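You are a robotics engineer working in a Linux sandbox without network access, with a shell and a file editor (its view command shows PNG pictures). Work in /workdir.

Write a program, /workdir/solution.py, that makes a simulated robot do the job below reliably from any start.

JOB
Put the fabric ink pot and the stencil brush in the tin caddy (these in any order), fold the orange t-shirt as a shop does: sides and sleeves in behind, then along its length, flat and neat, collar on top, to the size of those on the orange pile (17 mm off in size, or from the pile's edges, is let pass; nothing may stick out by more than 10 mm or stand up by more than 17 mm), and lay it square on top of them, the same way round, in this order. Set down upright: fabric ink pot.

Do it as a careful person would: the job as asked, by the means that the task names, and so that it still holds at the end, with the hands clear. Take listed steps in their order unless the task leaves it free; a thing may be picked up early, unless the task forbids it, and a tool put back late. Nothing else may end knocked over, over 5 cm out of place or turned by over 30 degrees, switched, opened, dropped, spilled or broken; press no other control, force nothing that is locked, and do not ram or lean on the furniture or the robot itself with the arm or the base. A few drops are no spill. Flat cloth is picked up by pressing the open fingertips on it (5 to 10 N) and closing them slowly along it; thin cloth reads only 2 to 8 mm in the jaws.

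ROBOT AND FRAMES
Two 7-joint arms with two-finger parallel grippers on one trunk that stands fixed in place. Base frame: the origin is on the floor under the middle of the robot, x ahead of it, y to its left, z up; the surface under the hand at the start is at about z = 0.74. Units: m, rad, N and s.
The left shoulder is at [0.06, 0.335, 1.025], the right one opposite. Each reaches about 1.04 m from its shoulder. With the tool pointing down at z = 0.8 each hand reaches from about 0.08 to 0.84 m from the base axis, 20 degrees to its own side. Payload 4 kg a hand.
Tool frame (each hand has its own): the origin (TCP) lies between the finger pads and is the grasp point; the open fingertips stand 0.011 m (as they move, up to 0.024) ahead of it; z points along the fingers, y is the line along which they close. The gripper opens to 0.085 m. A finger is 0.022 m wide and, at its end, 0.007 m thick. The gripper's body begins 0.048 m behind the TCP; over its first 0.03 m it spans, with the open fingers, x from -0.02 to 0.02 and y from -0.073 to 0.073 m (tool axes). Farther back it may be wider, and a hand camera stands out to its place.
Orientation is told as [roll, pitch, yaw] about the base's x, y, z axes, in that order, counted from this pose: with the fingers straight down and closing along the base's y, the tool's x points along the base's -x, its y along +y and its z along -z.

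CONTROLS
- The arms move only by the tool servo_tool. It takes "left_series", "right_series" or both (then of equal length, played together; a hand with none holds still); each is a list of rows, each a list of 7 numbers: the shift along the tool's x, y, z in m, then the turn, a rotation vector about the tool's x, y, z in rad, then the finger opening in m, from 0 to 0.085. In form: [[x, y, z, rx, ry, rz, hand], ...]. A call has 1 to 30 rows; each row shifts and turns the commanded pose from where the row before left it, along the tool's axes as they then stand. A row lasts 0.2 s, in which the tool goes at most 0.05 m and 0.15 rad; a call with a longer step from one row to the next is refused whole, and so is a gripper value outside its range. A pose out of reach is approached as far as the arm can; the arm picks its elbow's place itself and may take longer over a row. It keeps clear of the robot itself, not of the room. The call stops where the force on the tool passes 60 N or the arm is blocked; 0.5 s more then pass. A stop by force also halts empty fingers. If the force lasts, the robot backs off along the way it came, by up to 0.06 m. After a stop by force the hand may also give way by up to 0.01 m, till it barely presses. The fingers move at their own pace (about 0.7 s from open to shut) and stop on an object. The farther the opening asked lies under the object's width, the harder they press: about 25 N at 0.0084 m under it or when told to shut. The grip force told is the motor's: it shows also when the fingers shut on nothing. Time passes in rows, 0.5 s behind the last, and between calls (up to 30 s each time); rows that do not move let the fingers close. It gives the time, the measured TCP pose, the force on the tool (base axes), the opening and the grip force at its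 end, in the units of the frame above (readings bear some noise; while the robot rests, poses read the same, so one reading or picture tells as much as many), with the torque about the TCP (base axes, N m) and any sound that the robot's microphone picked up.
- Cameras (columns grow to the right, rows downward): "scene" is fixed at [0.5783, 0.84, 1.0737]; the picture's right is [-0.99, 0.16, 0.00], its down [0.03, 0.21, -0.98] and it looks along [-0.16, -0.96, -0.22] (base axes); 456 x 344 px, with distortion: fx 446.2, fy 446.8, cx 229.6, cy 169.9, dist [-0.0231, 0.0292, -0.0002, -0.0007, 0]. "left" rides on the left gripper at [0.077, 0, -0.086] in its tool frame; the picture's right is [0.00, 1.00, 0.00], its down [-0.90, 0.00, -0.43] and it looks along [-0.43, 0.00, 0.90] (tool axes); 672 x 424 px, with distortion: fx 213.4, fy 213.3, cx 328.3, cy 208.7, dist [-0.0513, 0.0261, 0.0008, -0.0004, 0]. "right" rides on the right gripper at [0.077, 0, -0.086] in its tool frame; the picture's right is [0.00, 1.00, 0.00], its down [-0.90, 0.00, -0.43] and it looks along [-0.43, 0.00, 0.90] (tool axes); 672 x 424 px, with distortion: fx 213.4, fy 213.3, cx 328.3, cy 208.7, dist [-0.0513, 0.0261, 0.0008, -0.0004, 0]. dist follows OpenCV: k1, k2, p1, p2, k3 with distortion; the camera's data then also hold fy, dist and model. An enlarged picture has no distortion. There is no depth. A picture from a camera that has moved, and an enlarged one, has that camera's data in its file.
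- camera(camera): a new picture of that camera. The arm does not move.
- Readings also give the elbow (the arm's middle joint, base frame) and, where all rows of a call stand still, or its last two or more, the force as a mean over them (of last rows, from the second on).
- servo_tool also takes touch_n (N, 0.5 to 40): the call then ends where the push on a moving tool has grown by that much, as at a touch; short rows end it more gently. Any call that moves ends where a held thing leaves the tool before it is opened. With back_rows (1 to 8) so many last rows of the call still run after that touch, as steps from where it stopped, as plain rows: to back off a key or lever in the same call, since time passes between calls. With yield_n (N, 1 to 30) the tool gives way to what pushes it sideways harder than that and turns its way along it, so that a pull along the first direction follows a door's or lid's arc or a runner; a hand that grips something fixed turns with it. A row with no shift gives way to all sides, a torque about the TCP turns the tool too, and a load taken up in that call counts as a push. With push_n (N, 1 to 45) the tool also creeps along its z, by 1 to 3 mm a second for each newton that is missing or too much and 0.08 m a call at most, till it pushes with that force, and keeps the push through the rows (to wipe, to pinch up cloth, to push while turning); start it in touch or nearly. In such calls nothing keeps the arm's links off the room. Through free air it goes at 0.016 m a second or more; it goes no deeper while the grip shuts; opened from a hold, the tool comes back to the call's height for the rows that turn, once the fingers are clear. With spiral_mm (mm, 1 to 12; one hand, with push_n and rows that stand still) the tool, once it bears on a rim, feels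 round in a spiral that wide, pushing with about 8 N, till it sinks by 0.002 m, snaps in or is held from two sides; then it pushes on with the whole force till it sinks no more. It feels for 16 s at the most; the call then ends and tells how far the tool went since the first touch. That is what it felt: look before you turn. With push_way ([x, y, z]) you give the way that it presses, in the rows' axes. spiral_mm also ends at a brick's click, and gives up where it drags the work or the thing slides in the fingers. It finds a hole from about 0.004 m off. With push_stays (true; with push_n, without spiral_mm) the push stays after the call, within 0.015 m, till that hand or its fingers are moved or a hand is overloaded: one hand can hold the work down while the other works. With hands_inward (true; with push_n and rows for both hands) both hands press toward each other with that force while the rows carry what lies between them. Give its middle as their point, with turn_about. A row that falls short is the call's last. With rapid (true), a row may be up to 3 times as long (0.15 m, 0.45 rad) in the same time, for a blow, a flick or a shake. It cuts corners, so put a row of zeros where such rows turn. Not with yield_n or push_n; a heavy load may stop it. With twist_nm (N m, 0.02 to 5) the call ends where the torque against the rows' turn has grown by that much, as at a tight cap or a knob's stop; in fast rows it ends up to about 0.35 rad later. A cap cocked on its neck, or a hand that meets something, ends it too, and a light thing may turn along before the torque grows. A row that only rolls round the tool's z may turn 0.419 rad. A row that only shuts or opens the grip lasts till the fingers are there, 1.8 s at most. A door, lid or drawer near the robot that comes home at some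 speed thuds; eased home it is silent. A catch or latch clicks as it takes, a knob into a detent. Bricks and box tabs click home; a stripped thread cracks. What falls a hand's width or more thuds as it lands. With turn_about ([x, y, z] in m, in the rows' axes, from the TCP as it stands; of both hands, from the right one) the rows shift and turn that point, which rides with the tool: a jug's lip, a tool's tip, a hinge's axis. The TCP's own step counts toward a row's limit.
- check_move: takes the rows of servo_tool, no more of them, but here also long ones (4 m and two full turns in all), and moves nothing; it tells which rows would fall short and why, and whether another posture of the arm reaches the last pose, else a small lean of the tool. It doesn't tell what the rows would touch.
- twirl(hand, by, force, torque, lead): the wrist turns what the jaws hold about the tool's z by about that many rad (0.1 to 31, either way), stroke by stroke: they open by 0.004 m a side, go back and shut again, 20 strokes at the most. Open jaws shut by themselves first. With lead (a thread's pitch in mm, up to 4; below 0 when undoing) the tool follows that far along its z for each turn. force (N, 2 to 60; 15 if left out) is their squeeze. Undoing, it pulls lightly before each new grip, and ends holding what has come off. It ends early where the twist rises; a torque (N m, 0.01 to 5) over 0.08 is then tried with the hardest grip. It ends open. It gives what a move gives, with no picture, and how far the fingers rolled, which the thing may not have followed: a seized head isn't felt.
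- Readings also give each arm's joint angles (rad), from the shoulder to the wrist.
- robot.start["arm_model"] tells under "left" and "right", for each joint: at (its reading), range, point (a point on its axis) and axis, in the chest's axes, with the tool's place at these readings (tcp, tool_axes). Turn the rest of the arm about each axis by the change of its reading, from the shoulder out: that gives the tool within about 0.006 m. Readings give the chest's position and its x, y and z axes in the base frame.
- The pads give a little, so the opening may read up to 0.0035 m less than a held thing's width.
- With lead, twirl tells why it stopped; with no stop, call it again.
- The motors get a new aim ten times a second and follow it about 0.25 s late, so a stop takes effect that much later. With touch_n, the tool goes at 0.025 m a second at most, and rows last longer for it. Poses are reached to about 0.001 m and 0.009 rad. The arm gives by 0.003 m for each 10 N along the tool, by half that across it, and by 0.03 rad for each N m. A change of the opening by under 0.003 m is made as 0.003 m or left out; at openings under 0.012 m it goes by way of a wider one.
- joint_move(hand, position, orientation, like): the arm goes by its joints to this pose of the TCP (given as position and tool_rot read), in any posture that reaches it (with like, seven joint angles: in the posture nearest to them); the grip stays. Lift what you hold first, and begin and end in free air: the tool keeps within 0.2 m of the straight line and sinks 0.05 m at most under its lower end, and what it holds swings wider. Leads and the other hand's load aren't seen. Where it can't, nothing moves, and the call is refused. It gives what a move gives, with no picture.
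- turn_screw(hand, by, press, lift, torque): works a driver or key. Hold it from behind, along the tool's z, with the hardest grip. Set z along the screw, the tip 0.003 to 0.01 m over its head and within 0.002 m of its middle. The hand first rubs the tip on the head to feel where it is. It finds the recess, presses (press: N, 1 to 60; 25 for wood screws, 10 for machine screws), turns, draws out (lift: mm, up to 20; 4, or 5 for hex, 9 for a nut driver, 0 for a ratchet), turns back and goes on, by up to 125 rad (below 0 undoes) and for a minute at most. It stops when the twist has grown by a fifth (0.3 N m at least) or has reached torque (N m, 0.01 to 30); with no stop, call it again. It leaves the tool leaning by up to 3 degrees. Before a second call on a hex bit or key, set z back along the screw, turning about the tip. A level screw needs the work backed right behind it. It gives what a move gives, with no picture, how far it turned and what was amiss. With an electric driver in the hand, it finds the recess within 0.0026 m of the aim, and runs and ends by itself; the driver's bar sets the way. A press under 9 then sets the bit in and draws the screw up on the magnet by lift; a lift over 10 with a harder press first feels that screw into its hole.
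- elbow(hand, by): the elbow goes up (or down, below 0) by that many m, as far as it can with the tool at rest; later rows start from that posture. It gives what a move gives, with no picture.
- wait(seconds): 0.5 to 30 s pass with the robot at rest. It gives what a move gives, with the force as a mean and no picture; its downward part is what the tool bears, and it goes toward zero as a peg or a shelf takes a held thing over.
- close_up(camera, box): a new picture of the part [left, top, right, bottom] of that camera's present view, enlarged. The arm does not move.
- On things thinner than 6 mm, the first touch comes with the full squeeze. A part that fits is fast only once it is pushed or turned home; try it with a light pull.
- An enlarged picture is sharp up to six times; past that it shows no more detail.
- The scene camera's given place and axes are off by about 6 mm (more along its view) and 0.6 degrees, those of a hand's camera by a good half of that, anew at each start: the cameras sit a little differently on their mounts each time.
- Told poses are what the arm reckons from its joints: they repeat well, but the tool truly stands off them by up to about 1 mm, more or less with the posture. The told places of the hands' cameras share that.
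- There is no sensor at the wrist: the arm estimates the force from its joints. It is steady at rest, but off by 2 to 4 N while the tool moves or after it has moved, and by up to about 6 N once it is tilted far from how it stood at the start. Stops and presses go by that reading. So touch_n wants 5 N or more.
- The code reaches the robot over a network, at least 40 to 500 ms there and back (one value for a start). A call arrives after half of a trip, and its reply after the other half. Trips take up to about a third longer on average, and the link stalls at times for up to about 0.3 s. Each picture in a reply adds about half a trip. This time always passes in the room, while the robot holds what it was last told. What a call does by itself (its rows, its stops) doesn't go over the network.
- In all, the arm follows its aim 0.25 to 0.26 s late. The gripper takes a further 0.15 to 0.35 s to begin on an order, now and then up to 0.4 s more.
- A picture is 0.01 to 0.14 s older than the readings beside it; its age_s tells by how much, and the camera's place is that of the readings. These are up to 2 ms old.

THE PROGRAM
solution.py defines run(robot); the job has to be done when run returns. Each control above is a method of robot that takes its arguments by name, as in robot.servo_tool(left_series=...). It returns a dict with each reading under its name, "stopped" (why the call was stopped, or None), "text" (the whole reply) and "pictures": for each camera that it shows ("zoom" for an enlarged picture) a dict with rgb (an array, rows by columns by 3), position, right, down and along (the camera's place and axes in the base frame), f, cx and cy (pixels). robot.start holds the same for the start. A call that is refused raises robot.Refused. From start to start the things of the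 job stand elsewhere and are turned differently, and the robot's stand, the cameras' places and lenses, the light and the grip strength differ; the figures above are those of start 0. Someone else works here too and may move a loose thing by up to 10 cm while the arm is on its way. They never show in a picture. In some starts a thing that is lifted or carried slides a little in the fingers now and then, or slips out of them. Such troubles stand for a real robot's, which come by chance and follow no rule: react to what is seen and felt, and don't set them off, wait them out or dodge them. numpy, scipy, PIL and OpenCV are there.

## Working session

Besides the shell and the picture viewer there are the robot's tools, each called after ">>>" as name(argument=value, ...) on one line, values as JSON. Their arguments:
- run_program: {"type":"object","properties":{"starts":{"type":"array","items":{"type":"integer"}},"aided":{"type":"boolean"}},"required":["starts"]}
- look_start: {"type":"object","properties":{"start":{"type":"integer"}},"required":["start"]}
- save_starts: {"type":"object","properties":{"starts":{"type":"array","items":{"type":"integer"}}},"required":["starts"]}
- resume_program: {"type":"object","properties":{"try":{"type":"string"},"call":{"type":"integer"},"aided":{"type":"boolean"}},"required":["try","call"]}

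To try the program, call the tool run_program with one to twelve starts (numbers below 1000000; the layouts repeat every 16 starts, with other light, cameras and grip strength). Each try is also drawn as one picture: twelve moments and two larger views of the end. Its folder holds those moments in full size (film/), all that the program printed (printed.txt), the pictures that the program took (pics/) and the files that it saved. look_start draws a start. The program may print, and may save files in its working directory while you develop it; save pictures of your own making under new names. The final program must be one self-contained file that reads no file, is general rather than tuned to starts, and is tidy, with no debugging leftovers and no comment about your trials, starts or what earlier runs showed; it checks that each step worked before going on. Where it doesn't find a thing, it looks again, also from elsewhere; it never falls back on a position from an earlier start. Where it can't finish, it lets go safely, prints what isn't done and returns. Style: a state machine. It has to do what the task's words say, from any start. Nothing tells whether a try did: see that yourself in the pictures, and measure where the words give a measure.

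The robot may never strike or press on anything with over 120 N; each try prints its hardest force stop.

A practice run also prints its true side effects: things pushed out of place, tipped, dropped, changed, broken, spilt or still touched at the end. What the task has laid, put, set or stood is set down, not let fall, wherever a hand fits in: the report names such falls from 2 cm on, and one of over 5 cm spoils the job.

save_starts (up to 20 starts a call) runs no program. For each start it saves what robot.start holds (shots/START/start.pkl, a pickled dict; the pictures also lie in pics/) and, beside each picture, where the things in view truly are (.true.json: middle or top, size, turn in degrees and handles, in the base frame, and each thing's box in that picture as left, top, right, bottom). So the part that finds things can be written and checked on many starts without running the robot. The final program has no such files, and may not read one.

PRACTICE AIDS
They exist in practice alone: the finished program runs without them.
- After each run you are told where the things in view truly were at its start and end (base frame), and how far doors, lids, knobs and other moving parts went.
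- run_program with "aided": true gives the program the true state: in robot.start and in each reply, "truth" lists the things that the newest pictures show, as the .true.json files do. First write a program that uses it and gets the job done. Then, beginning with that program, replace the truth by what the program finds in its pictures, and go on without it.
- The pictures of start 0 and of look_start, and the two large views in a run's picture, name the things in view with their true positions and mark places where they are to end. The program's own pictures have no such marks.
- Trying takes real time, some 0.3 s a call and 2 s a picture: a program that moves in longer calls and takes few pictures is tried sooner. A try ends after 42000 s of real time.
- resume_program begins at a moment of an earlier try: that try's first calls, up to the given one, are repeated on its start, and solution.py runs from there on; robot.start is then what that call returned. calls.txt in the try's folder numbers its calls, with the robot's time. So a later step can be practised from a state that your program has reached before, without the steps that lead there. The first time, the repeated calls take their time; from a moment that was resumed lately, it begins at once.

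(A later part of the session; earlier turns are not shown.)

```bash
cd /workdir; ls; ls dev tmp runs; cat dev/lib0.py
```

```text
dev
pics
runs
shots
solution.py
start0
tmp
dev:
e1.py
e2.py
e3.py
e4.py
e5.py
e6.py
e7.py
kin.py
lib0.py
mont.py
sim.py
util.py

runs:
002_start1
003_start1
003_start12
004_start12
005_start12
006_start0
006_start1
006_start7
007_start0
007_start1
007_start2
008_start0
008_start1
008_start2

tmp:
a.png
b.png
m.png
ov0.png
ov1.png
t6.py
t7.py
import numpy as np, cv2, time, json, pickle
from scipy.spatial.transform import Rotation as Rot
R0=np.diag([-1.0,1.0,-1.0])
def rpy(r=0,p=0,y=0): return Rot.from_euler('xyz',[r,p,y]).as_matrix()@R0
def down(yaw=0,pitch=0,roll=0):
    """yaw about the tool's own axis first, then lean in base axes (degrees)"""
    return Rot.from_euler('zyx',np.radians([yaw,pitch,roll])).as_matrix()@R0
def rx(a): return Rot.from_euler('x',a,degrees=True).as_matrix()
def ry(a): return Rot.from_euler('y',a,degrees=True).as_matrix()
def tcp(tip,R): return np.array(tip,float)-R[:,2]*0.0225
def thing(b,name):
    return [t for t in b.last['truth'] if t['name']==name]
class Bot:
    def __init__(s,robot):
        s.r=robot; s.last=robot.start; s.grip={h:min(0.085,robot.start[h+'_grip_width']) for h in ('left','right')}
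        s.t0=time.time(); s.n=0; s.cams=dict(robot.start['pictures'])
    def pose(s,h): return np.array(s.last[h+'_position']),rpy(*s.last[h+'_tool_rot'])
    def log(s,tag=''):
        d=s.last
        print=lambda *a: open('log.txt','a').write(' '.join(map(str,a))+'\n')
        print(f"[{s.n}] t={d['clock']:.1f} real={time.time()-s.t0:.0f} {tag}",(d['stopped'] or '')[:90])
        for h in ('left','right'):
            if s.show is None or h in s.show:
                print('   ',h[0],np.round(d[h+'_position'],3),'F',d[h+'_wrist_force'],'w',d[h+'_grip_width'],'gf',d[h+'_grasp_force'],'el',np.round(d[h+'_elbow'],2),'q',np.round(d[h+'_joint angles'],1))
        for l in d['text'].split('\n'):
            if 'reach' in l or 'sound' in l or 'short' in l: print('    !!',l[:230])
    show=None
    def truth(s,name='orange t-shirt'):
        for t in s.last.get('truth',[]) or []:
            if t['name']==name: open('log.txt','a').write('    TRUTH '+str({k:v for k,v in t.items() if k in('corners','top_z','own_corners','neck')})+'\n')
    def call(s,f,tag='',**k):
        r=getattr(s.r,f)(**k); s.n+=1
        s.last={**s.last,**r}
        s.show=[h for h in ('left','right') if h+'_series' in k or k.get('hand')==h]
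        if tag is not None: s.log(f+' '+tag)
        return r
    def pic(s,c):
        s.cams[c]=s.call('camera',tag=None,camera=c)['pictures'][c]; return s.cams[c]
    def path(s,wps,v=0.04,w=0.13):
        """wps: list of dict hand->(p,R,g), optional 'n','v'. returns per-hand list of poses"""
        hands=[h for h in ('left','right') if any(h in x for x in wps)]
        cur={h:(*s.pose(h),s.grip[h]) for h in hands}; out={h:[] for h in hands}
        for x in wps:
            tg={}
            for h in hands:
                t=x.get(h,(None,None,None)); tg[h]=tuple(cur[h][i] if t[i] is None else (np.array(t[i],float) if i<2 else t[i]) for i in range(3))
            n=x.get('n',1)
            for h in hands:
                n=max(n,int(np.ceil(np.linalg.norm(tg[h][0]-cur[h][0])/x.get('v',v)-1e-9)),int(np.ceil(Rot.from_matrix(cur[h][1].T@tg[h][1]).magnitude()/w-1e-9)))
            for h in hands:
                rv=Rot.from_matrix(cur[h][1].T@tg[h][1]).as_rotvec()
                for i in range(1,n+1):
                    a=i/n
                    out[h].append((cur[h][0]+a*(tg[h][0]-cur[h][0]),cur[h][1]@Rot.from_rotvec(a*rv).as_matrix(),cur[h][2]+a*(tg[h][2]-cur[h][2])))
                cur[h]=tg[h]
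        return out
    def go(s,*wps,tag='',v=0.04,**opt):
        P=s.path(wps,v=v); n=len(next(iter(P.values())))
        for i in range(0,n,30):
            k={}
            for h,L in P.items():
                p,R=s.pose(h); rows=[]
                for q,Q,g in L[i:i+30]:
                    d=R.T@(q-p); rv=Rot.from_matrix(R.T@Q).as_rotvec()
                    d*=min(1,0.0499/(np.linalg.norm(d)+1e-12)); rv*=min(1,0.149/(np.linalg.norm(rv)+1e-12))
                    rows.append([*map(float,d),*map(float,rv),float(np.clip(g,0,0.085))]); p=p+R@d; R=R@Rot.from_rotvec(rv).as_matrix()
                k[h+'_series']=rows; s.grip[h]=rows[-1][6]
            r=s.call('servo_tool',tag=tag,**k,**opt)
            if r['stopped']: break
        return r
    def spin(s,**by):
        n=int(np.ceil(max(abs(np.radians(a)) for a in by.values())/0.41))
        return s.call('servo_tool',tag='spin',**{h+'_series':[[0,0,0,0,0,-float(np.radians(a))/n,s.grip[h]]]*n for h,a in by.items()})
    def zoom(s,c,P,m=10):
        p=s.cams[c]; d=np.array(P)-p['position']; z=d@p['along']
        u=p['f']*(d@p['right'])/z+p['cx']; v=p['f']*(d@p['down'])/z+p['cy']; H,W=p['rgb'].shape[:2]
        return s.call('close_up',tag=None,camera=c,box=[int(max(0,u.min()-m)),int(max(0,v.min()-m)),int(min(W,u.max()+m)),int(min(H,v.max()+m))])['pictures']['zoom']
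    def fk(s,h,q):
        m=s.r.start['arm_model'][h]; C=np.array(s.r.start['chest position']); R=np.eye(3); t=np.zeros(3); pts=[]
        for i in range(7):
            p=np.array(m['point'][i]); pts.append(R@p+t+C)
            Q=cv2.Rodrigues(np.array(m['axis'][i])*(q[i]-m['at'][i]))[0]
            t=R@(p-Q@p)+t; R=R@Q
        return R@np.array(m['tcp'])+t+C, R@np.array(m['tool_axes']).T, np.array(pts)
    def ik(s,h,p,R,sw=0):
        from scipy.optimize import least_squares
        def f(q):
            a,B,P=s.fk(h,q); u=P[5]-P[1]; u/=np.linalg.norm(u); side=np.cross([0,0,1],u); side/=np.linalg.norm(side); up=np.cross(u,side)
            e=P[3]-P[1]
            return np.r_[a-p,0.3*cv2.Rodrigues(B.T@R)[0].ravel(),0.1*(np.arctan2(e@side,e@up)-np.radians(sw))]
        q0=np.array([0,0.7,0,1.4,0,1.0,0.]); r=least_squares(f,q0,max_nfev=60,bounds=([-3,-2.1,-3,0.05,-3,0.02,-6],[3,2.1,3,2.5,3,2.0,6]))
        return (r.x+np.pi)%(2*np.pi)-np.pi,np.linalg.norm(r.fun[:6])
    def jump(s,h,p,R,sw=0):
        q,e=s.ik(h,np.array(p,float),R,sw)
        return s.call('joint_move',tag=f'like {np.round(q,1)} e={e:.4f}',hand=h,position=[float(v) for v in p],orientation=[float(v) for v in Rot.from_matrix(R@R0).as_euler('xyz')],like=[float(v) for v in q])
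def rz(a): return Rot.from_euler('z',a,degrees=True).as_matrix()
def box(x0,x1,y0,y1,z0,z1): return [[x,y,z] for x in(x0,x1) for y in(y0,y1) for z in(z0,z1)]
def must(b,*wps,**k):
    r=b.go(*wps,**k)
    for h in ('left','right'):
        t=[w[h][0] for w in wps if h in w and w[h][0] is not None]
        if t and np.linalg.norm(b.pose(h)[0]-t[-1])>0.008:
            b.pic('scene'); raise RuntimeError('fell short '+h+' '+str(t[-1]))
    return r
def pinch(b,op,hands=('left','right'),f=7):
    b.go({**{h:(None,None,op) for h in hands},'n':2},{**{h:(None,None,0.0) for h in hands},'n':3},push_n=f,tag='pinch')
def clear(b):
    T={t['name']:t for t in b.last['truth'] if 'centre' in t}
    cad=np.array(T['tin caddy']['centre']); pot=np.array(T['fabric ink pot']['centre']); br=np.array(T['stencil brush']['centre'])
    A=rz(90)@ry(-15)@down(180); B=ry(-15)@down(180)
    b.jump('right',[0.5,-0.2,0.98],down(200),5); b.jump('left',[0.42,0.42,1.0],down(180),0)
    g=pot+[0,0,0.012]; t=cad+[0.01,0.04,0]; t[2]=g[2]+0.004
    must(b,{'right':(g+[0,0,0.08],A,0.07)},{'right':(g,A,0.07),'v':0.02},{'right':(None,None,0.035),'n':1},{'right':(g+[0,0,0.06],A,None)},{'right':(t+[0,0,0.06],B,None)},{'right':(t,B,None),'v':0.015},{'right':(None,None,0.066),'n':1},{'right':(t+[-0.03,0,0.13],B,None)},tag=None)
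    A=rz(50)@ry(-30)@down(180); B=ry(-30)@down(180)
    g=br+[0,0,0.025]; t=cad+[0.01,-0.035,0]; t[2]=g[2]+0.0035
    must(b,{'right':(g+[0,0,0.1],A,0.06)},tag=None)
    must(b,{'right':(g,A,0.06),'v':0.02},{'right':(None,None,0.012),'n':1},{'right':(g+[0,0,0.07],A,None)},tag=None)
    must(b,{'right':(t+[0,0,0.07],B,None)},{'right':(t,B,None),'v':0.015},{'right':(None,None,0.05),'n':1},{'right':(t+[-0.04,0,0.1],B,None)},{'right':([0.5,-0.2,0.98],down(180),0.085)},tag='cleared')
def which(robot,table):
    for k,(x,y) in table.items():
        if abs(robot.start['left_position'][0]-x)<0.002 and abs(robot.start['left_position'][1]-y)<0.002: return k
STARTS={0:(0.4375,0.1415),1:(0.5208,0.1579),2:(0.4539,0.0742),4:(0.4544,0.0711),6:(0.5267,0.1335),7:(0.5246,0.1404),11:(0.5288,0.1247)}
```

```bash
cd /workdir; cat dev/e6.py; echo ------; cat dev/e7.py; echo ------; cat dev/sim.py; echo -----; cat tmp/t7.py
```

```text
SW=25
def ori(turn=0,tilt=0,lean=0,yaw=180): return rz(turn)@rx(tilt)@ry(-lean)@down(yaw)
def at(p,R,g=None): return (tcp(p,R),R,g)
def sh(b): return thing(b,'orange t-shirt')[0]
def look(b,B=(0.38,0.8,-0.25,0.3,0.74,0.8),cams=('left','right')):
    for c in cams: b.pic(c)
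    b.pic('scene'); b.zoom('scene',box(*B)); b.truth()
def lz(lean): return 0.011*np.sin(np.radians(abs(lean)))
def pair(far,near,L,fl,nl,fy=180):
    def both(x,y,z,turn=0,tilt=0,g=None,fl=fl,nl=nl,L=L,**k):
        c=np.array([x,y,z]); u=rz(turn)[:,0]
        return {far:at(c+u*L+[0,0,lz(fl)],ori(turn,tilt,fl,fy),g),near:at(c-u*L+[0,0,lz(nl)],ori(turn,tilt,nl),g),**k}
    return both
def grip(g,n=1): return {'left':(None,None,g),'right':(None,None,g),'n':n}
def s1(b,yc,op=0.04):
    yf=0.087; P=pair('left','right',0.19,25,10,0)
    w=P(0.63,yf,0.85,g=op)
    b.jump('left',*w['left'][:2],30); b.jump('right',*w['right'][:2],-5)
    must(b,P(0.63,yf,0.85,g=op),P(0.63,yf,0.747,g=op,v=0.03),tag='approach')
    pinch(b,op)
    must(b,P(0.62,0.03,0.88,12),P(0.60,0.0,1.0,45,-12,fl=20),P(0.60,yc/2,1.10,75,-30,fl=15,nl=5),P(0.68,yc,1.115,90,-40,fl=10,nl=0),P(0.79,yc,1.10,90,-40,fl=10,nl=0),v=0.03,tag='lift')
    k=dict(fl=10,nl=0)
    must(b,P(0.77,yc,1.085,90,-40,**k),P(0.48,yc,0.795,90,-18,**k),P(0.44,yc,0.757,90,-10,**k),v=0.028,tag='lay')
    b.go(grip(0.022),P(0.43,yc,0.81,90,-10,v=0.02,**k),P(0.56,yc,0.96,90,0,0.085,fl=0,nl=0),tag='release')
    look(b,(0.38,0.8,yc-0.25,yc+0.25,0.74,0.8))
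def s2(b,yc,xf,op=0.04):
    P=pair('left','right',0.19,0,0,0)
    must(b,P(xf,yc,0.83,90,g=op),P(xf,yc,0.747,90,g=op,v=0.03),tag='approach')
    pinch(b,op)
    must(b,P(xf-0.05,yc,0.85,90),P(xf-0.13,yc,0.905,90),P(xf-0.19,yc,0.912,90),v=0.025,tag='lift')
    b.pic('scene'); b.truth()
    must(b,P(xf-0.17,yc,0.895,90),P(xf-0.04,yc,0.785,90,10),P(xf-0.005,yc,0.757,90,12),v=0.022,tag='lay')
    b.go(grip(0.022),P(xf+0.005,yc,0.81,90,12,v=0.02),P(0.52,yc,0.96,90,0,0.085),tag='release')
    look(b,(0.38,0.7,yc-0.25,yc+0.25,0.74,0.8))
def nearfar(b,P,x,y,op):
    w=P(x,y,0.85,g=op); b.spin(left=90,right=-90)
    b.jump('left',w['left'][0]+[0,0.14,0.03],w['left'][1],SW); b.jump('right',w['right'][0]+[0,-0.14,0.03],w['right'][1],-15)
    must(b,P(x,y,0.85,g=op),P(x,y,0.752,g=op,v=0.03),tag='approach')
    pinch(b,op); b.pic('left'); b.pic('right')
PILE=(0.38,0.7,-0.5,-0.22,0.74,0.85)
def away(b): b.go({'left':at([0.5,0.0,0.95],ori(-90,0,15),0.085),'right':at([0.53,-0.30,0.99],ori(-90,0,10),0.085)},tag='away')
def mid(b,xc,ym,op=0.055):
    P=pair('right','left',0.073,5,22); nearfar(b,P,xc,ym,op)
    must(b,P(xc,ym,0.88,-10),P(xc,ym,1.0,-50,10),P(xc+0.05,-0.15,1.04,-90,15,fl=15,nl=38),v=0.03,tag='lift')
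    look(b,(0.45,0.7,-0.28,-0.02,0.76,1.06),())
    k=dict(fl=20,nl=42)
    must(b,P(0.68,-0.36,1.02,-90,25,**k),P(0.66,-0.36,1.0,-90,25,**k),P(0.46,-0.36,0.83,-90,20,**k),P(0.43,-0.36,0.802,-90,15,**k),v=0.028,tag='lay')
    b.go(grip(0.03),P(0.415,-0.36,0.86,-90,15,v=0.02,**k),tag='release'); away(b); look(b,PILE,('right',))
def shoulder(b,xc,ys,op=0.05):
    P=pair('right','left',0.07,5,22); nearfar(b,P,xc,ys,op)
    must(b,P(xc,ys-0.08,0.92,-10),P(xc+0.02,ys-0.2,1.08,-50,20,nl=30),P(xc+0.04,-0.15,1.21,-90,40,fl=15,nl=35),v=0.035,tag='lift')
    look(b,(0.45,0.7,-0.28,-0.02,0.74,1.22),())
    k=dict(fl=20,nl=40)
    must(b,P(0.66,-0.36,1.225,-90,45,**k),P(0.65,-0.36,1.205,-90,45,**k),P(0.425,-0.36,0.995,-90,25,**k),tag='lay1',v=0.03)
    b.pic('scene'); b.truth()
    must(b,P(0.61,-0.36,0.83,-90,15,**k),P(0.635,-0.36,0.805,-90,12,**k),v=0.028,tag='lay2')
    b.go(grip(0.04),P(0.635,-0.36,0.86,-90,15,v=0.02,**k),tag='release'); away(b); look(b,PILE,('right',))
def roll(b,xc,ym,op=0.055,H=0.07):
    P=pair('right','left',0.073,5,22); nearfar(b,P,xc,ym,op)
    must(b,P(xc,ym-0.03,0.74+H),P(xc,ym-0.22,0.74+H,0,10),v=0.03,tag='roll1')
    look(b,(0.38,0.7,-0.25,0.25,0.74,0.85),())
    must(b,P(xc,-0.2,0.74+H,0,15),P(xc,-0.235,0.765,0,15),v=0.03,tag='roll2')
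    b.go(grip(0.03),P(xc,-0.245,0.83,0,15,v=0.02),tag='release')
    b.go({'left':at([0.45,0.1,0.95],ori(-30,0,10),0.085),'right':at([0.53,-0.2,0.97],ori(-30,0,0),0.085)},tag='away')
    look(b,(0.38,0.7,-0.26,0.05,0.74,0.8))
def seq(b,var,fake=False):
    yc=0.135 if var=='J' else -0.03
    s1(b,yc)
    if fake: xm=0.525; yh=yc-0.215; yn=yc+0.22
    else: t=sh(b); c=np.array(t['own_corners']); xm=0.5*(c[:2,0].max()-0.1665+t['neck'][0]); yh=c[:2,1].mean(); yn=t['neck'][1]
    s2(b,yh+0.215,xm+0.09)
    if not fake: t=sh(b); c=np.array(t['own_corners']); xm=0.5*(c[:2,0].mean()+t['neck'][0]); yh=c[:2,1].mean(); yn=t['neck'][1]
    if var=='M': mid(b,xm,yh+0.217)
    if var=='S': shoulder(b,xm,yn-0.018)
    if var=='J': roll(b,xm,yh+0.217)
def run(robot):
    b=Bot(robot); s=which(robot,STARTS)
    clear(b)
    seq(b,{0:'M',1:'S',2:'J'}[s])
_run=run
def run(robot):
    try: _run(robot)
    except RuntimeError as e: print(e)
------
def ori(turn=0,tilt=0,lean=0,yaw=180): return rz(turn)@rx(tilt)@ry(-lean)@down(yaw)
def at(p,R,g=None): return (tcp(p,R),R,g)
def sh(b): return thing(b,'orange t-shirt')[0]
def look(b,B,cams=('left','right')):
    for c in cams: b.pic(c)
    b.pic('scene'); b.zoom('scene',box(*B)); b.truth()
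def lz(lean): return 0.011*np.sin(np.radians(abs(lean)))
def grip(g,n=1): return {'left':(None,None,g),'right':(None,None,g),'n':n}
def ridge(b,xn,xf,yn,yf,s,shift,lean,op=0.04):
    def P(dy,z,tilt=0,g=None,**k):
        return {'left':at([xf,yf+dy,z+lz(lean)],ori(0,tilt,lean,0),g),'right':at([xn,yn+dy,z+lz(10)],ori(0,tilt,10),g),**k}
    must(b,P(0,0.83,g=op),P(0,0.747,g=op,v=0.03),tag='approach')
    pinch(b,op)
    e=shift
    must(b,P(0.3*(e-s*0.19),0.85),P(0.7*(e-s*0.19),0.905),P(e-s*0.19,0.912),
           P(e-s*0.17,0.895),P(e-s*0.04,0.785,-s*10),P(e-s*0.005,0.757,-s*12),v=0.024,tag='fold')
    b.go(grip(0.022),P(e+s*0.005,0.81,-s*12,v=0.02),{'left':at([0.66,0.12,0.98],ori(0,0,10,0),0.085),'right':at([0.43,-0.14,0.9],ori(0,0,5),0.085)},tag='release')
    look(b,(0.4,0.88,-0.15,0.2,0.74,0.8),('left',))
PILE=(0.38,0.7,-0.5,-0.22,0.74,0.85)
def mid(b,xm,cy,op,dl,dr,ll=28,toe=0,spread=0):
    def P(x,y,z,tilt=0,g=None,t=toe,sp=spread,**k):
        a=ll+t; c=-t*0.3
        return {'left':at([x,y+dl+sp,z+lz(a)],ori(-90,tilt,a,0),g),'right':at([x,y-dr-sp,z+lz(c)],ori(-90,tilt,c,0),g),**k}
    w=P(xm,cy,0.85,g=op,t=0,sp=0.06)
    b.jump('right',*w['right'][:2],-10); b.jump('left',*w['left'][:2],10)
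    must(b,P(xm,cy,0.85,g=op,t=0,sp=0),P(xm,cy,0.752,g=op,t=0,sp=0,v=0.03),tag='approach')
    pinch(b,op); b.pic('left'); b.pic('right')
    must(b,P(xm,cy,0.90),P(xm,cy-0.03,1.0,15),P(xm+0.02,-0.2,1.04,30),v=0.035,tag='lift')
    look(b,(0.55,0.75,-0.3,-0.1,0.76,1.06),())
    must(b,P(0.68,-0.36,1.025,38),P(0.66,-0.36,1.0,36),P(0.46,-0.36,0.83,22),P(0.43,-0.36,0.802,18),v=0.028,tag='lay')
    b.go(grip(0.03),P(0.415,-0.36,0.86,18,v=0.02),tag='release')
    b.go({'left':at([0.5,0.0,0.95],ori(-90,0,15,0),0.085),'right':at([0.53,-0.40,0.99],ori(-90,10,0,0),0.085)},tag='away')
    look(b,PILE,('right',))
def seq(b,var,fake=False):
    b.jump('left',*at([0.8,0.1,0.87],ori(0,0,25,0))[:2],30); b.jump('right',*at([0.44,0.0,0.87],ori(0,0,10))[:2],-5)
    ridge(b,0.44,0.82,0.085,0.087,1,0.04,25)
    if fake: yh=yn=0.035; xh=0.415; xn=0.849
    else: t=sh(b); c=np.array(t['own_corners']); yh=c[:2,1].min()+0.1665; yn=t['neck'][1]; xh=c[:2,0].mean(); xn=t['neck'][0]
    ridge(b,xh+0.025,xn-0.029,yh-0.088,yn-0.092,-1,0,32)
    if not fake: t=sh(b); c=np.array(t['own_corners']); yh=c[:2,1].mean(); yn=t['neck'][1]; xh=c[:2,0].mean()
    mid(b,xh+0.212,0.5*(yh+yn),*var)
V={0:(0.06,0.052,0.06),1:(0.075,0.052,0.06),2:(0.06,0.06,0.068),4:(0.075,0.052,0.06,22,12),6:(0.085,0.055,0.062,28,0,0.004)}
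def run(robot):
    b=Bot(robot); s=which(robot,STARTS)
    try: clear(b); seq(b,V[s])
    except RuntimeError as e: print(e)
------
# offline servo model: run a program against a fake robot (kinematics only) and report clearances
import numpy as np, cv2, pickle, sys
from scipy.spatial.transform import Rotation as Rot
R0=np.diag([-1.0,1.0,-1.0])
class Fake:
    class Refused(Exception): pass
    def __init__(s,n=1,verbose=True):
        s.start=pickle.load(open(f'/workdir/shots/{n}/start.pkl','rb')); s.M=s.start['arm_model']; s.C=np.array(s.start['chest position'])
        s.q={h:np.array(s.M[h]['at'],float) for h in s.M}; s.g={h:0.085 for h in s.M}; s.t=0; s.verbose=verbose; s.tag=''
    def fk(s,h,q):
        m=s.M[h]; R=np.eye(3); t=np.zeros(3); pts=[]; ax=[]
        for i in range(7):
            p=np.array(m['point'][i]); pts.append(R@p+t+s.C); ax.append(R@np.array(m['axis'][i]))
            Q=cv2.Rodrigues(np.array(m['axis'][i])*(q[i]-m['at'][i]))[0]
            t=R@(p-Q@p)+t; R=R@Q
        return R@np.array(m['tcp'])+t+s.C, R@np.array(m['tool_axes']).T, np.array(pts), np.array(ax)
    def track(s,h,p,R):
        q=s.q[h].copy(); lo,hi=np.array(s.M[h]['range']).T
        for _ in range(40):
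            a,B,P,A=s.fk(h,q); e=np.r_[p-a,0.3*cv2.Rodrigues(R@B.T)[0].ravel()]
            if np.linalg.norm(e)<1e-4: break
            J=np.vstack([np.cross(A,a-P).T,0.3*A.T])
            q=np.clip(q+J.T@np.linalg.solve(J@J.T+1e-4*np.eye(6),e),lo,hi)
        d=np.abs(q-s.q[h]).max(); s.q[h]=q; return np.linalg.norm(e),d
    def body(s,h):
        a,R,P,_=s.fk(h,s.q[h]); L=np.linspace(0,1,12)[:,None]
        arm=np.vstack([P[1]+L*(P[3]-P[1]),P[3]+L*(P[5]-P[3]),P[5]+L*(a-0.19*R[:,2]-P[5])])
        w=0.04+0.033*s.g[h]/0.085
        B=[(-.055,.04,-.02,.02,-.125,-.083),(0,.095,-.03,.03,-.115,-.083),(0,.085,-.045,.045,-.16,-.145),(-.02,.02,-w,w,-.08,-.02),(-.011,.011,-s.g[h]/2-.007,s.g[h]/2+.007,-.02,.0225),(-.04,.04,-.04,.04,-.19,-.06)]
        G=np.array([[x,y,z] for b in B for x in np.linspace(b[0],b[1],4) for y in np.linspace(b[2],b[3],3) for z in np.linspace(b[4],b[5],3)])
        return arm,G@R.T+a,P
    def stats(s,st):
        from scipy.spatial.distance import cdist
        (a,g,P),(b,k,Q)=s.body('left'),s.body('right')
        v={'arm':cdist(a,b).min(),'armgrip':min(cdist(a,k).min(),cdist(b,g).min()),'grip':cdist(g,k).min(),'wall':min(b[:,1].min()-0.055,k[:,1].min()),
           'column':min(np.linalg.norm(x[6:,:2],axis=1).min() for x in(a,b))}
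        for h in s.q:
            lo,hi=np.array(s.M[h]['range']).T; m=np.minimum(s.q[h]-lo,hi-s.q[h]); v[h[0]+'lim']=m.min(); v[h[0]+'q6']=abs(s.q[h][5])
        for n,x in v.items(): st[n]=min(st.get(n,9),x)
    def reply(s,st=None):
        d={'stopped':None,'text':'','clock':s.t,'pictures':{}}
        for h in s.q:
            a,R,P,_=s.fk(h,s.q[h])
            d.update({h+'_position':a.tolist(),h+'_tool_rot':Rot.from_matrix(R@R0).as_euler('xyz').tolist(),h+'_wrist_force':[0,0,0],h+'_grip_width':max(s.g[h],0.004),h+'_grasp_force':20,h+'_elbow':P[3].tolist(),h+'_joint angles':s.q[h].tolist()})
        if st and s.verbose:
            bad={'arm':0.16,'armgrip':0.085,'grip':0.02,'wall':-0.495,'column':0.15,'llim':0.15,'rlim':0.15,'lq6':0.15,'rq6':0.15}
            w=[f'{k}={v:.3f}' for k,v in st.items() if (v<bad[k] if k in bad else v>{'err':0.001,'step':0.3}[k])]
            if w or s.verbose==2: print(f'  {s.tag[:14]:14s} t={s.t:.0f}',' '.join(w),'| l',np.round(s.q['left'],1),'r',np.round(s.q['right'],1))
        return d
    def servo_tool(s,left_series=None,right_series=None,**k):
        S={h:r for h,r in (('left',left_series),('right',right_series)) if r}; cur={h:s.fk(h,s.q[h])[:2] for h in S}; st={}; err=step=0
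        for i in range(len(next(iter(S.values())))):
            for h in S:
                r=S[h][i]; p,R=cur[h]; assert np.linalg.norm(r[:3])<=0.0501*(3 if k.get('rapid') else 1)
                cur[h]=(p+R@r[:3],R@Rot.from_rotvec(r[3:6]).as_matrix()); s.g[h]=r[6]
                e,d=s.track(h,*cur[h]); err=max(err,e); step=max(step,d)
            s.stats(st); s.t+=0.2
        s.t+=0.7; st['err']=err; st['step']=step
        return s.reply(st)
    def joint_move(s,hand,position,orientation,like):
        q0=s.q[hand].copy(); s.q[hand]=np.array(like); e,_=s.track(hand,np.array(position),Rot.from_euler('xyz',orientation).as_matrix()@R0); q1=s.q[hand].copy(); st={}
        for a in np.linspace(0,1,12): s.q[hand]=q0+a*(q1-q0); s.stats(st)
        s.t+=1+np.abs(q1-q0).max()/0.33; st['err']=e
        return s.reply(st)
    def camera(s,camera): return {**s.reply(),'pictures':{camera:s.start['pictures'][camera]}}
    def close_up(s,camera,box): return {**s.reply(),'pictures':{'zoom':s.start['pictures'][camera]}}
    def wait(s,seconds): s.t+=seconds; return s.reply()
def fakebot(G,n=1):
    f=Fake(n)
    class B(G['Bot']):
        def log(s,tag=''): pass
        def truth(s,*a): pass
        def call(s,fn,tag='',**k): f.tag=tag or ''; return super().call(fn,tag,**k)
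    return B(f)
-----
import sys; sys.path.insert(0,'/workdir/dev')
from sim import *
G={}; exec(open('/workdir/dev/lib0.py').read()+open('/workdir/dev/e7.py').read(),G)
G['must']=lambda b,*w,**k: b.go(*w,**k); G['look']=lambda *a:None
for s in (0,4):
    b=fakebot(G); b.r.verbose=False
    b.jump('right',[0.5,-0.2,0.98],G['down'](180),5); b.jump('left',[0.42,0.42,1.0],G['down'](180),0); b.r.verbose=True
    print(s); G['seq'](b,G['V'][s],True)
```

View /workdir/runs/008_start0/film.png

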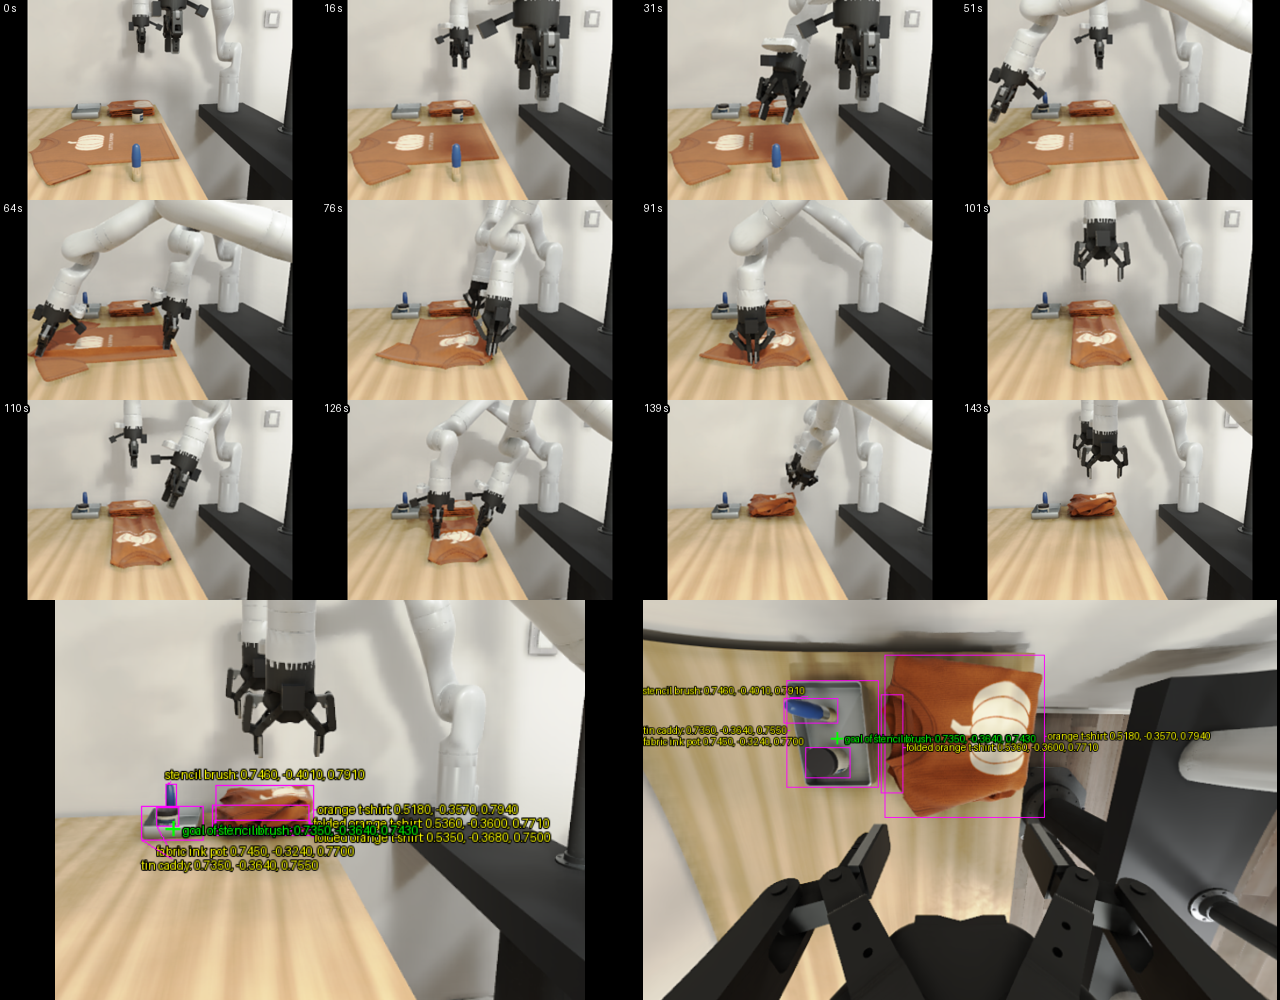

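```bash
cd /workdir; cat runs/008_start0/calls.txt | cut -c1-150; ls runs/008_start0/pics; grep -E "TRUTH|pinch" -A0 runs/008_start0/log.txt | cut -c1-330; cat dev/util.py dev/mont.py
```

```text
1 8.9 s joint_move
2 16.1 s joint_move
3 24.0 s servo_tool
4 26.9 s servo_tool
5 31.3 s servo_tool
6 34.7 s servo_tool
7 41.9 s servo_tool
8 43.8 s servo_tool
9 51.1 s joint_move
10 54.8 s joint_move
11 56.5 s servo_tool
12 64.5 s servo_tool
13 71.2 s servo_tool
14 76.4 s servo_tool
15 79.7 s servo_tool
16 79.9 s camera
17 80.3 s camera
18 80.6 s camera
19 81.0 s close_up
20 83.2 s servo_tool
21 91.1 s servo_tool
22 94.3 s servo_tool
23 94.5 s camera
24 98.0 s servo_tool
25 101.3 s servo_tool
26 101.5 s camera
27 101.9 s camera
28 102.2 s camera
29 102.6 s close_up
30 104.7 s servo_tool
31 110.1 s joint_move
32 114.0 s joint_move
33 116.4 s servo_tool
34 125.9 s servo_tool
35 126.1 s camera
36 126.5 s camera
37 131.2 s servo_tool
38 131.4 s camera
39 131.8 s close_up
40 137.2 s servo_tool
41 139.1 s servo_tool
42 141.5 s servo_tool
43 141.8 s camera
44 142.2 s camera
45 142.5 s close_up
000_left.json
000_left.png
000_right.json
000_right.png
000_scene.json
000_scene.png
026_left.json
026_left.png
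027_right.json
027_right.png
028_scene.json
028_scene.png
029_zoom.json
029_zoom.png
034_scene.json
034_scene.png
038_left.json
038_left.png
039_right.json
039_right.png
040_scene.json
040_scene.png
041_zoom.json
041_zoom.png
050_left.json
050_left.png
051_right.json
051_right.png
053_scene.json
053_scene.png
054_zoom.json
054_zoom.png
059_right.json
059_right.png
060_scene.json
060_scene.png
061_zoom.json
061_zoom.png
[12] t=64.5 real=145 servo_tool pinch 
--
    TRUTH {'corners': [[0.671, -0.247, 0.742], [0.77, 0.097, 0.746], [0.428, 0.17, 0.747], [0.427, -0.241, 0.747]], 'top_z': 0.763, 'own_corners': [[0.484, -0.244, 0.742], [0.671, -0.247, 0.742], [0.77, 0.097, 0.746], [0.546, 0.085, 0.741]], 'neck': [0.519, 0.185, 0.742]}
--
[21] t=91.1 real=450 servo_tool pinch 
--
    TRUTH {'corners': [[0.489, -0.244, 0.753], [0.546, 0.117, 0.744], [0.407, 0.2, 0.883], [0.405, -0.243, 0.899]], 'top_z': 0.922, 'own_corners': [[0.486, -0.244, 0.742], [0.424, -0.245, 0.854], [0.442, 0.102, 0.757], [0.55, 0.084, 0.741]], 'neck': [0.416, 0.185, 0.829]}
--
    TRUTH {'corners': [[0.611, -0.243, 0.742], [0.613, 0.174, 0.75], [0.442, 0.175, 0.752], [0.433, -0.241, 0.75]], 'top_z': 0.766, 'own_corners': [[0.488, -0.243, 0.742], [0.552, -0.246, 0.742], [0.458, 0.097, 0.745], [0.552, 0.084, 0.741]], 'neck': [0.524, 0.183, 0.742]}
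--
[34] t=125.9 real=698 servo_tool pinch 
--
    TRUTH {'corners': [[0.659, -0.084, 0.881], [0.552, -0.042, 0.833], [0.536, -0.245, 0.847], [0.615, -0.253, 0.863]], 'top_z': 1.06, 'own_corners': [[0.552, -0.042, 0.833], [0.562, -0.21, 0.838], [0.575, -0.122, 0.894], [0.563, -0.109, 0.863]], 'neck': [0.597, -0.164, 0.839]}
--
    TRUTH {'corners': [[0.593, -0.229, 0.788], [0.428, -0.275, 0.795], [0.412, -0.444, 0.817], [0.607, -0.471, 0.806]], 'top_z': 0.827, 'own_corners': [[0.606, -0.266, 0.758], [0.589, -0.428, 0.799], [0.575, -0.347, 0.794], [0.596, -0.316, 0.786]], 'neck': [0.622, -0.377, 0.783]}
import numpy as np, cv2, json, pickle
def project(pic, P):
    P=np.asarray(P,float); d=P-np.asarray(pic['position'])
    z=d@np.asarray(pic['along']); z=np.where(z>1e-3,z,np.nan)
    x=d@np.asarray(pic['right'])/z; y=d@np.asarray(pic['down'])/z
    k1,k2,p1,p2,k3=pic.get('dist',[0]*5) if pic.get('dist') is not None else [0]*5
    r2=x*x+y*y; g=1+r2*(k1+r2*(k2+r2*k3))
    xd=x*g+2*p1*x*y+p2*(r2+2*x*x); yd=y*g+p1*(r2+2*y*y)+2*p2*x*y
    return np.stack([pic['f']*xd+pic['cx'],pic.get('fy',pic['f'])*yd+pic['cy']],-1)
def ortho(pic,z,x0=0.3,x1=1.0,y0=-0.6,y1=0.5,res=0.001):
    xs=np.arange(x1,x0,-res); ys=np.arange(y1,y0,-res)
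    X,Y=np.meshgrid(xs,ys,indexing='ij')
    uv=np.nan_to_num(project(pic,np.stack([X,Y,np.full_like(X,z)],-1)),nan=-10).astype(np.float32)
    return cv2.remap(pic['rgb'],uv[...,0],uv[...,1],cv2.INTER_CUBIC)
def grid(img,x1=1.0,y1=0.5,res=0.001,step=0.05):
    img=img.copy(); h,w=img.shape[:2]
    ov=img.copy()
    for x in np.arange(np.floor(x1/step)*step,x1-h*res,-step):
        r=int(round((x1-x)/res)); cv2.line(ov,(0,r),(w,r),(0,255,255),1); cv2.putText(img,f'{x:.2f}',(0,r-2),0,0.4,(0,0,255),1);cv2.putText(ov,f'{x:.2f}',(0,r-2),0,0.4,(0,0,255),1)
    for y in np.arange(np.floor(y1/step)*step,y1-w*res,-step):
        c=int(round((y1-y)/res)); cv2.line(ov,(c,0),(c,h),(0,255,255),1); cv2.putText(img,f'{y:.2f}',(c+2,12),0,0.35,(0,0,255),1);cv2.putText(ov,f'{y:.2f}',(c+2,12),0,0.35,(0,0,255),1)
    return cv2.addWeighted(img,0.7,ov,0.3,0)
def loadpic(png):
    p=json.load(open(png[:-4]+'.json'))
    p={k:(np.array(v) if isinstance(v,list) else v) for k,v in p.items()}
    p['rgb']=cv2.imread(png)[:,:,::-1].copy(); return p
def save(name,rgb): cv2.imwrite(name,np.ascontiguousarray(rgb[:,:,::-1]))
def start(s): return pickle.load(open(f'/workdir/shots/{s}/start.pkl','rb'))
import sys,cv2,numpy as np
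def mont(files,out,cols=3,w=660):
    ims=[]
    for f in files:
        a=cv2.imread(f); a=cv2.resize(a,(w,int(a.shape[0]*w/a.shape[1])),interpolation=cv2.INTER_CUBIC if w>a.shape[1] else cv2.INTER_AREA)
        cv2.putText(a,f.split('/')[-1],(4,14),0,0.5,(255,0,0),1); ims.append(a)
    rows=[]
    for i in range(0,len(ims),cols):
        r=ims[i:i+cols]; h=max(a.shape[0] for a in r)
        r=[np.pad(a,((0,h-a.shape[0]),(0,0),(0,0))) for a in r]+[np.zeros((h,w,3),np.uint8)]*(cols-len(r))
        rows.append(np.hstack(r))
    cv2.imwrite(out,np.vstack(rows))
if __name__=='__main__': mont(sys.argv[3:],'/workdir/tmp/m.png',int(sys.argv[1]),int(sys.argv[2]))
```

>>> save_starts(starts=[16,17,18,20,22,27,32,33,34,36])

```text
shots/16: start.pkl, pics/000_scene.true.json, pics/000_right.true.json, pics/000_left.true.json
shots/17: start.pkl, pics/000_scene.true.json, pics/000_right.true.json, pics/000_left.true.json
shots/18: start.pkl, pics/000_scene.true.json, pics/000_right.true.json, pics/000_left.true.json
shots/20: start.pkl, pics/000_scene.true.json, pics/000_right.true.json, pics/000_left.true.json
shots/22: start.pkl, pics/000_scene.true.json, pics/000_right.true.json, pics/000_left.true.json
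shots/27: start.pkl, pics/000_scene.true.json, pics/000_right.true.json, pics/000_left.true.json
shots/32: start.pkl, pics/000_scene.true.json, pics/000_right.true.json, pics/000_left.true.json
shots/33: start.pkl, pics/000_scene.true.json, pics/000_right.true.json, pics/000_left.true.json
shots/34: start.pkl, pics/000_scene.true.json, pics/000_right.true.json, pics/000_left.true.json
shots/36: start.pkl, pics/000_scene.true.json, pics/000_right.true.json, pics/000_left.true.json
```

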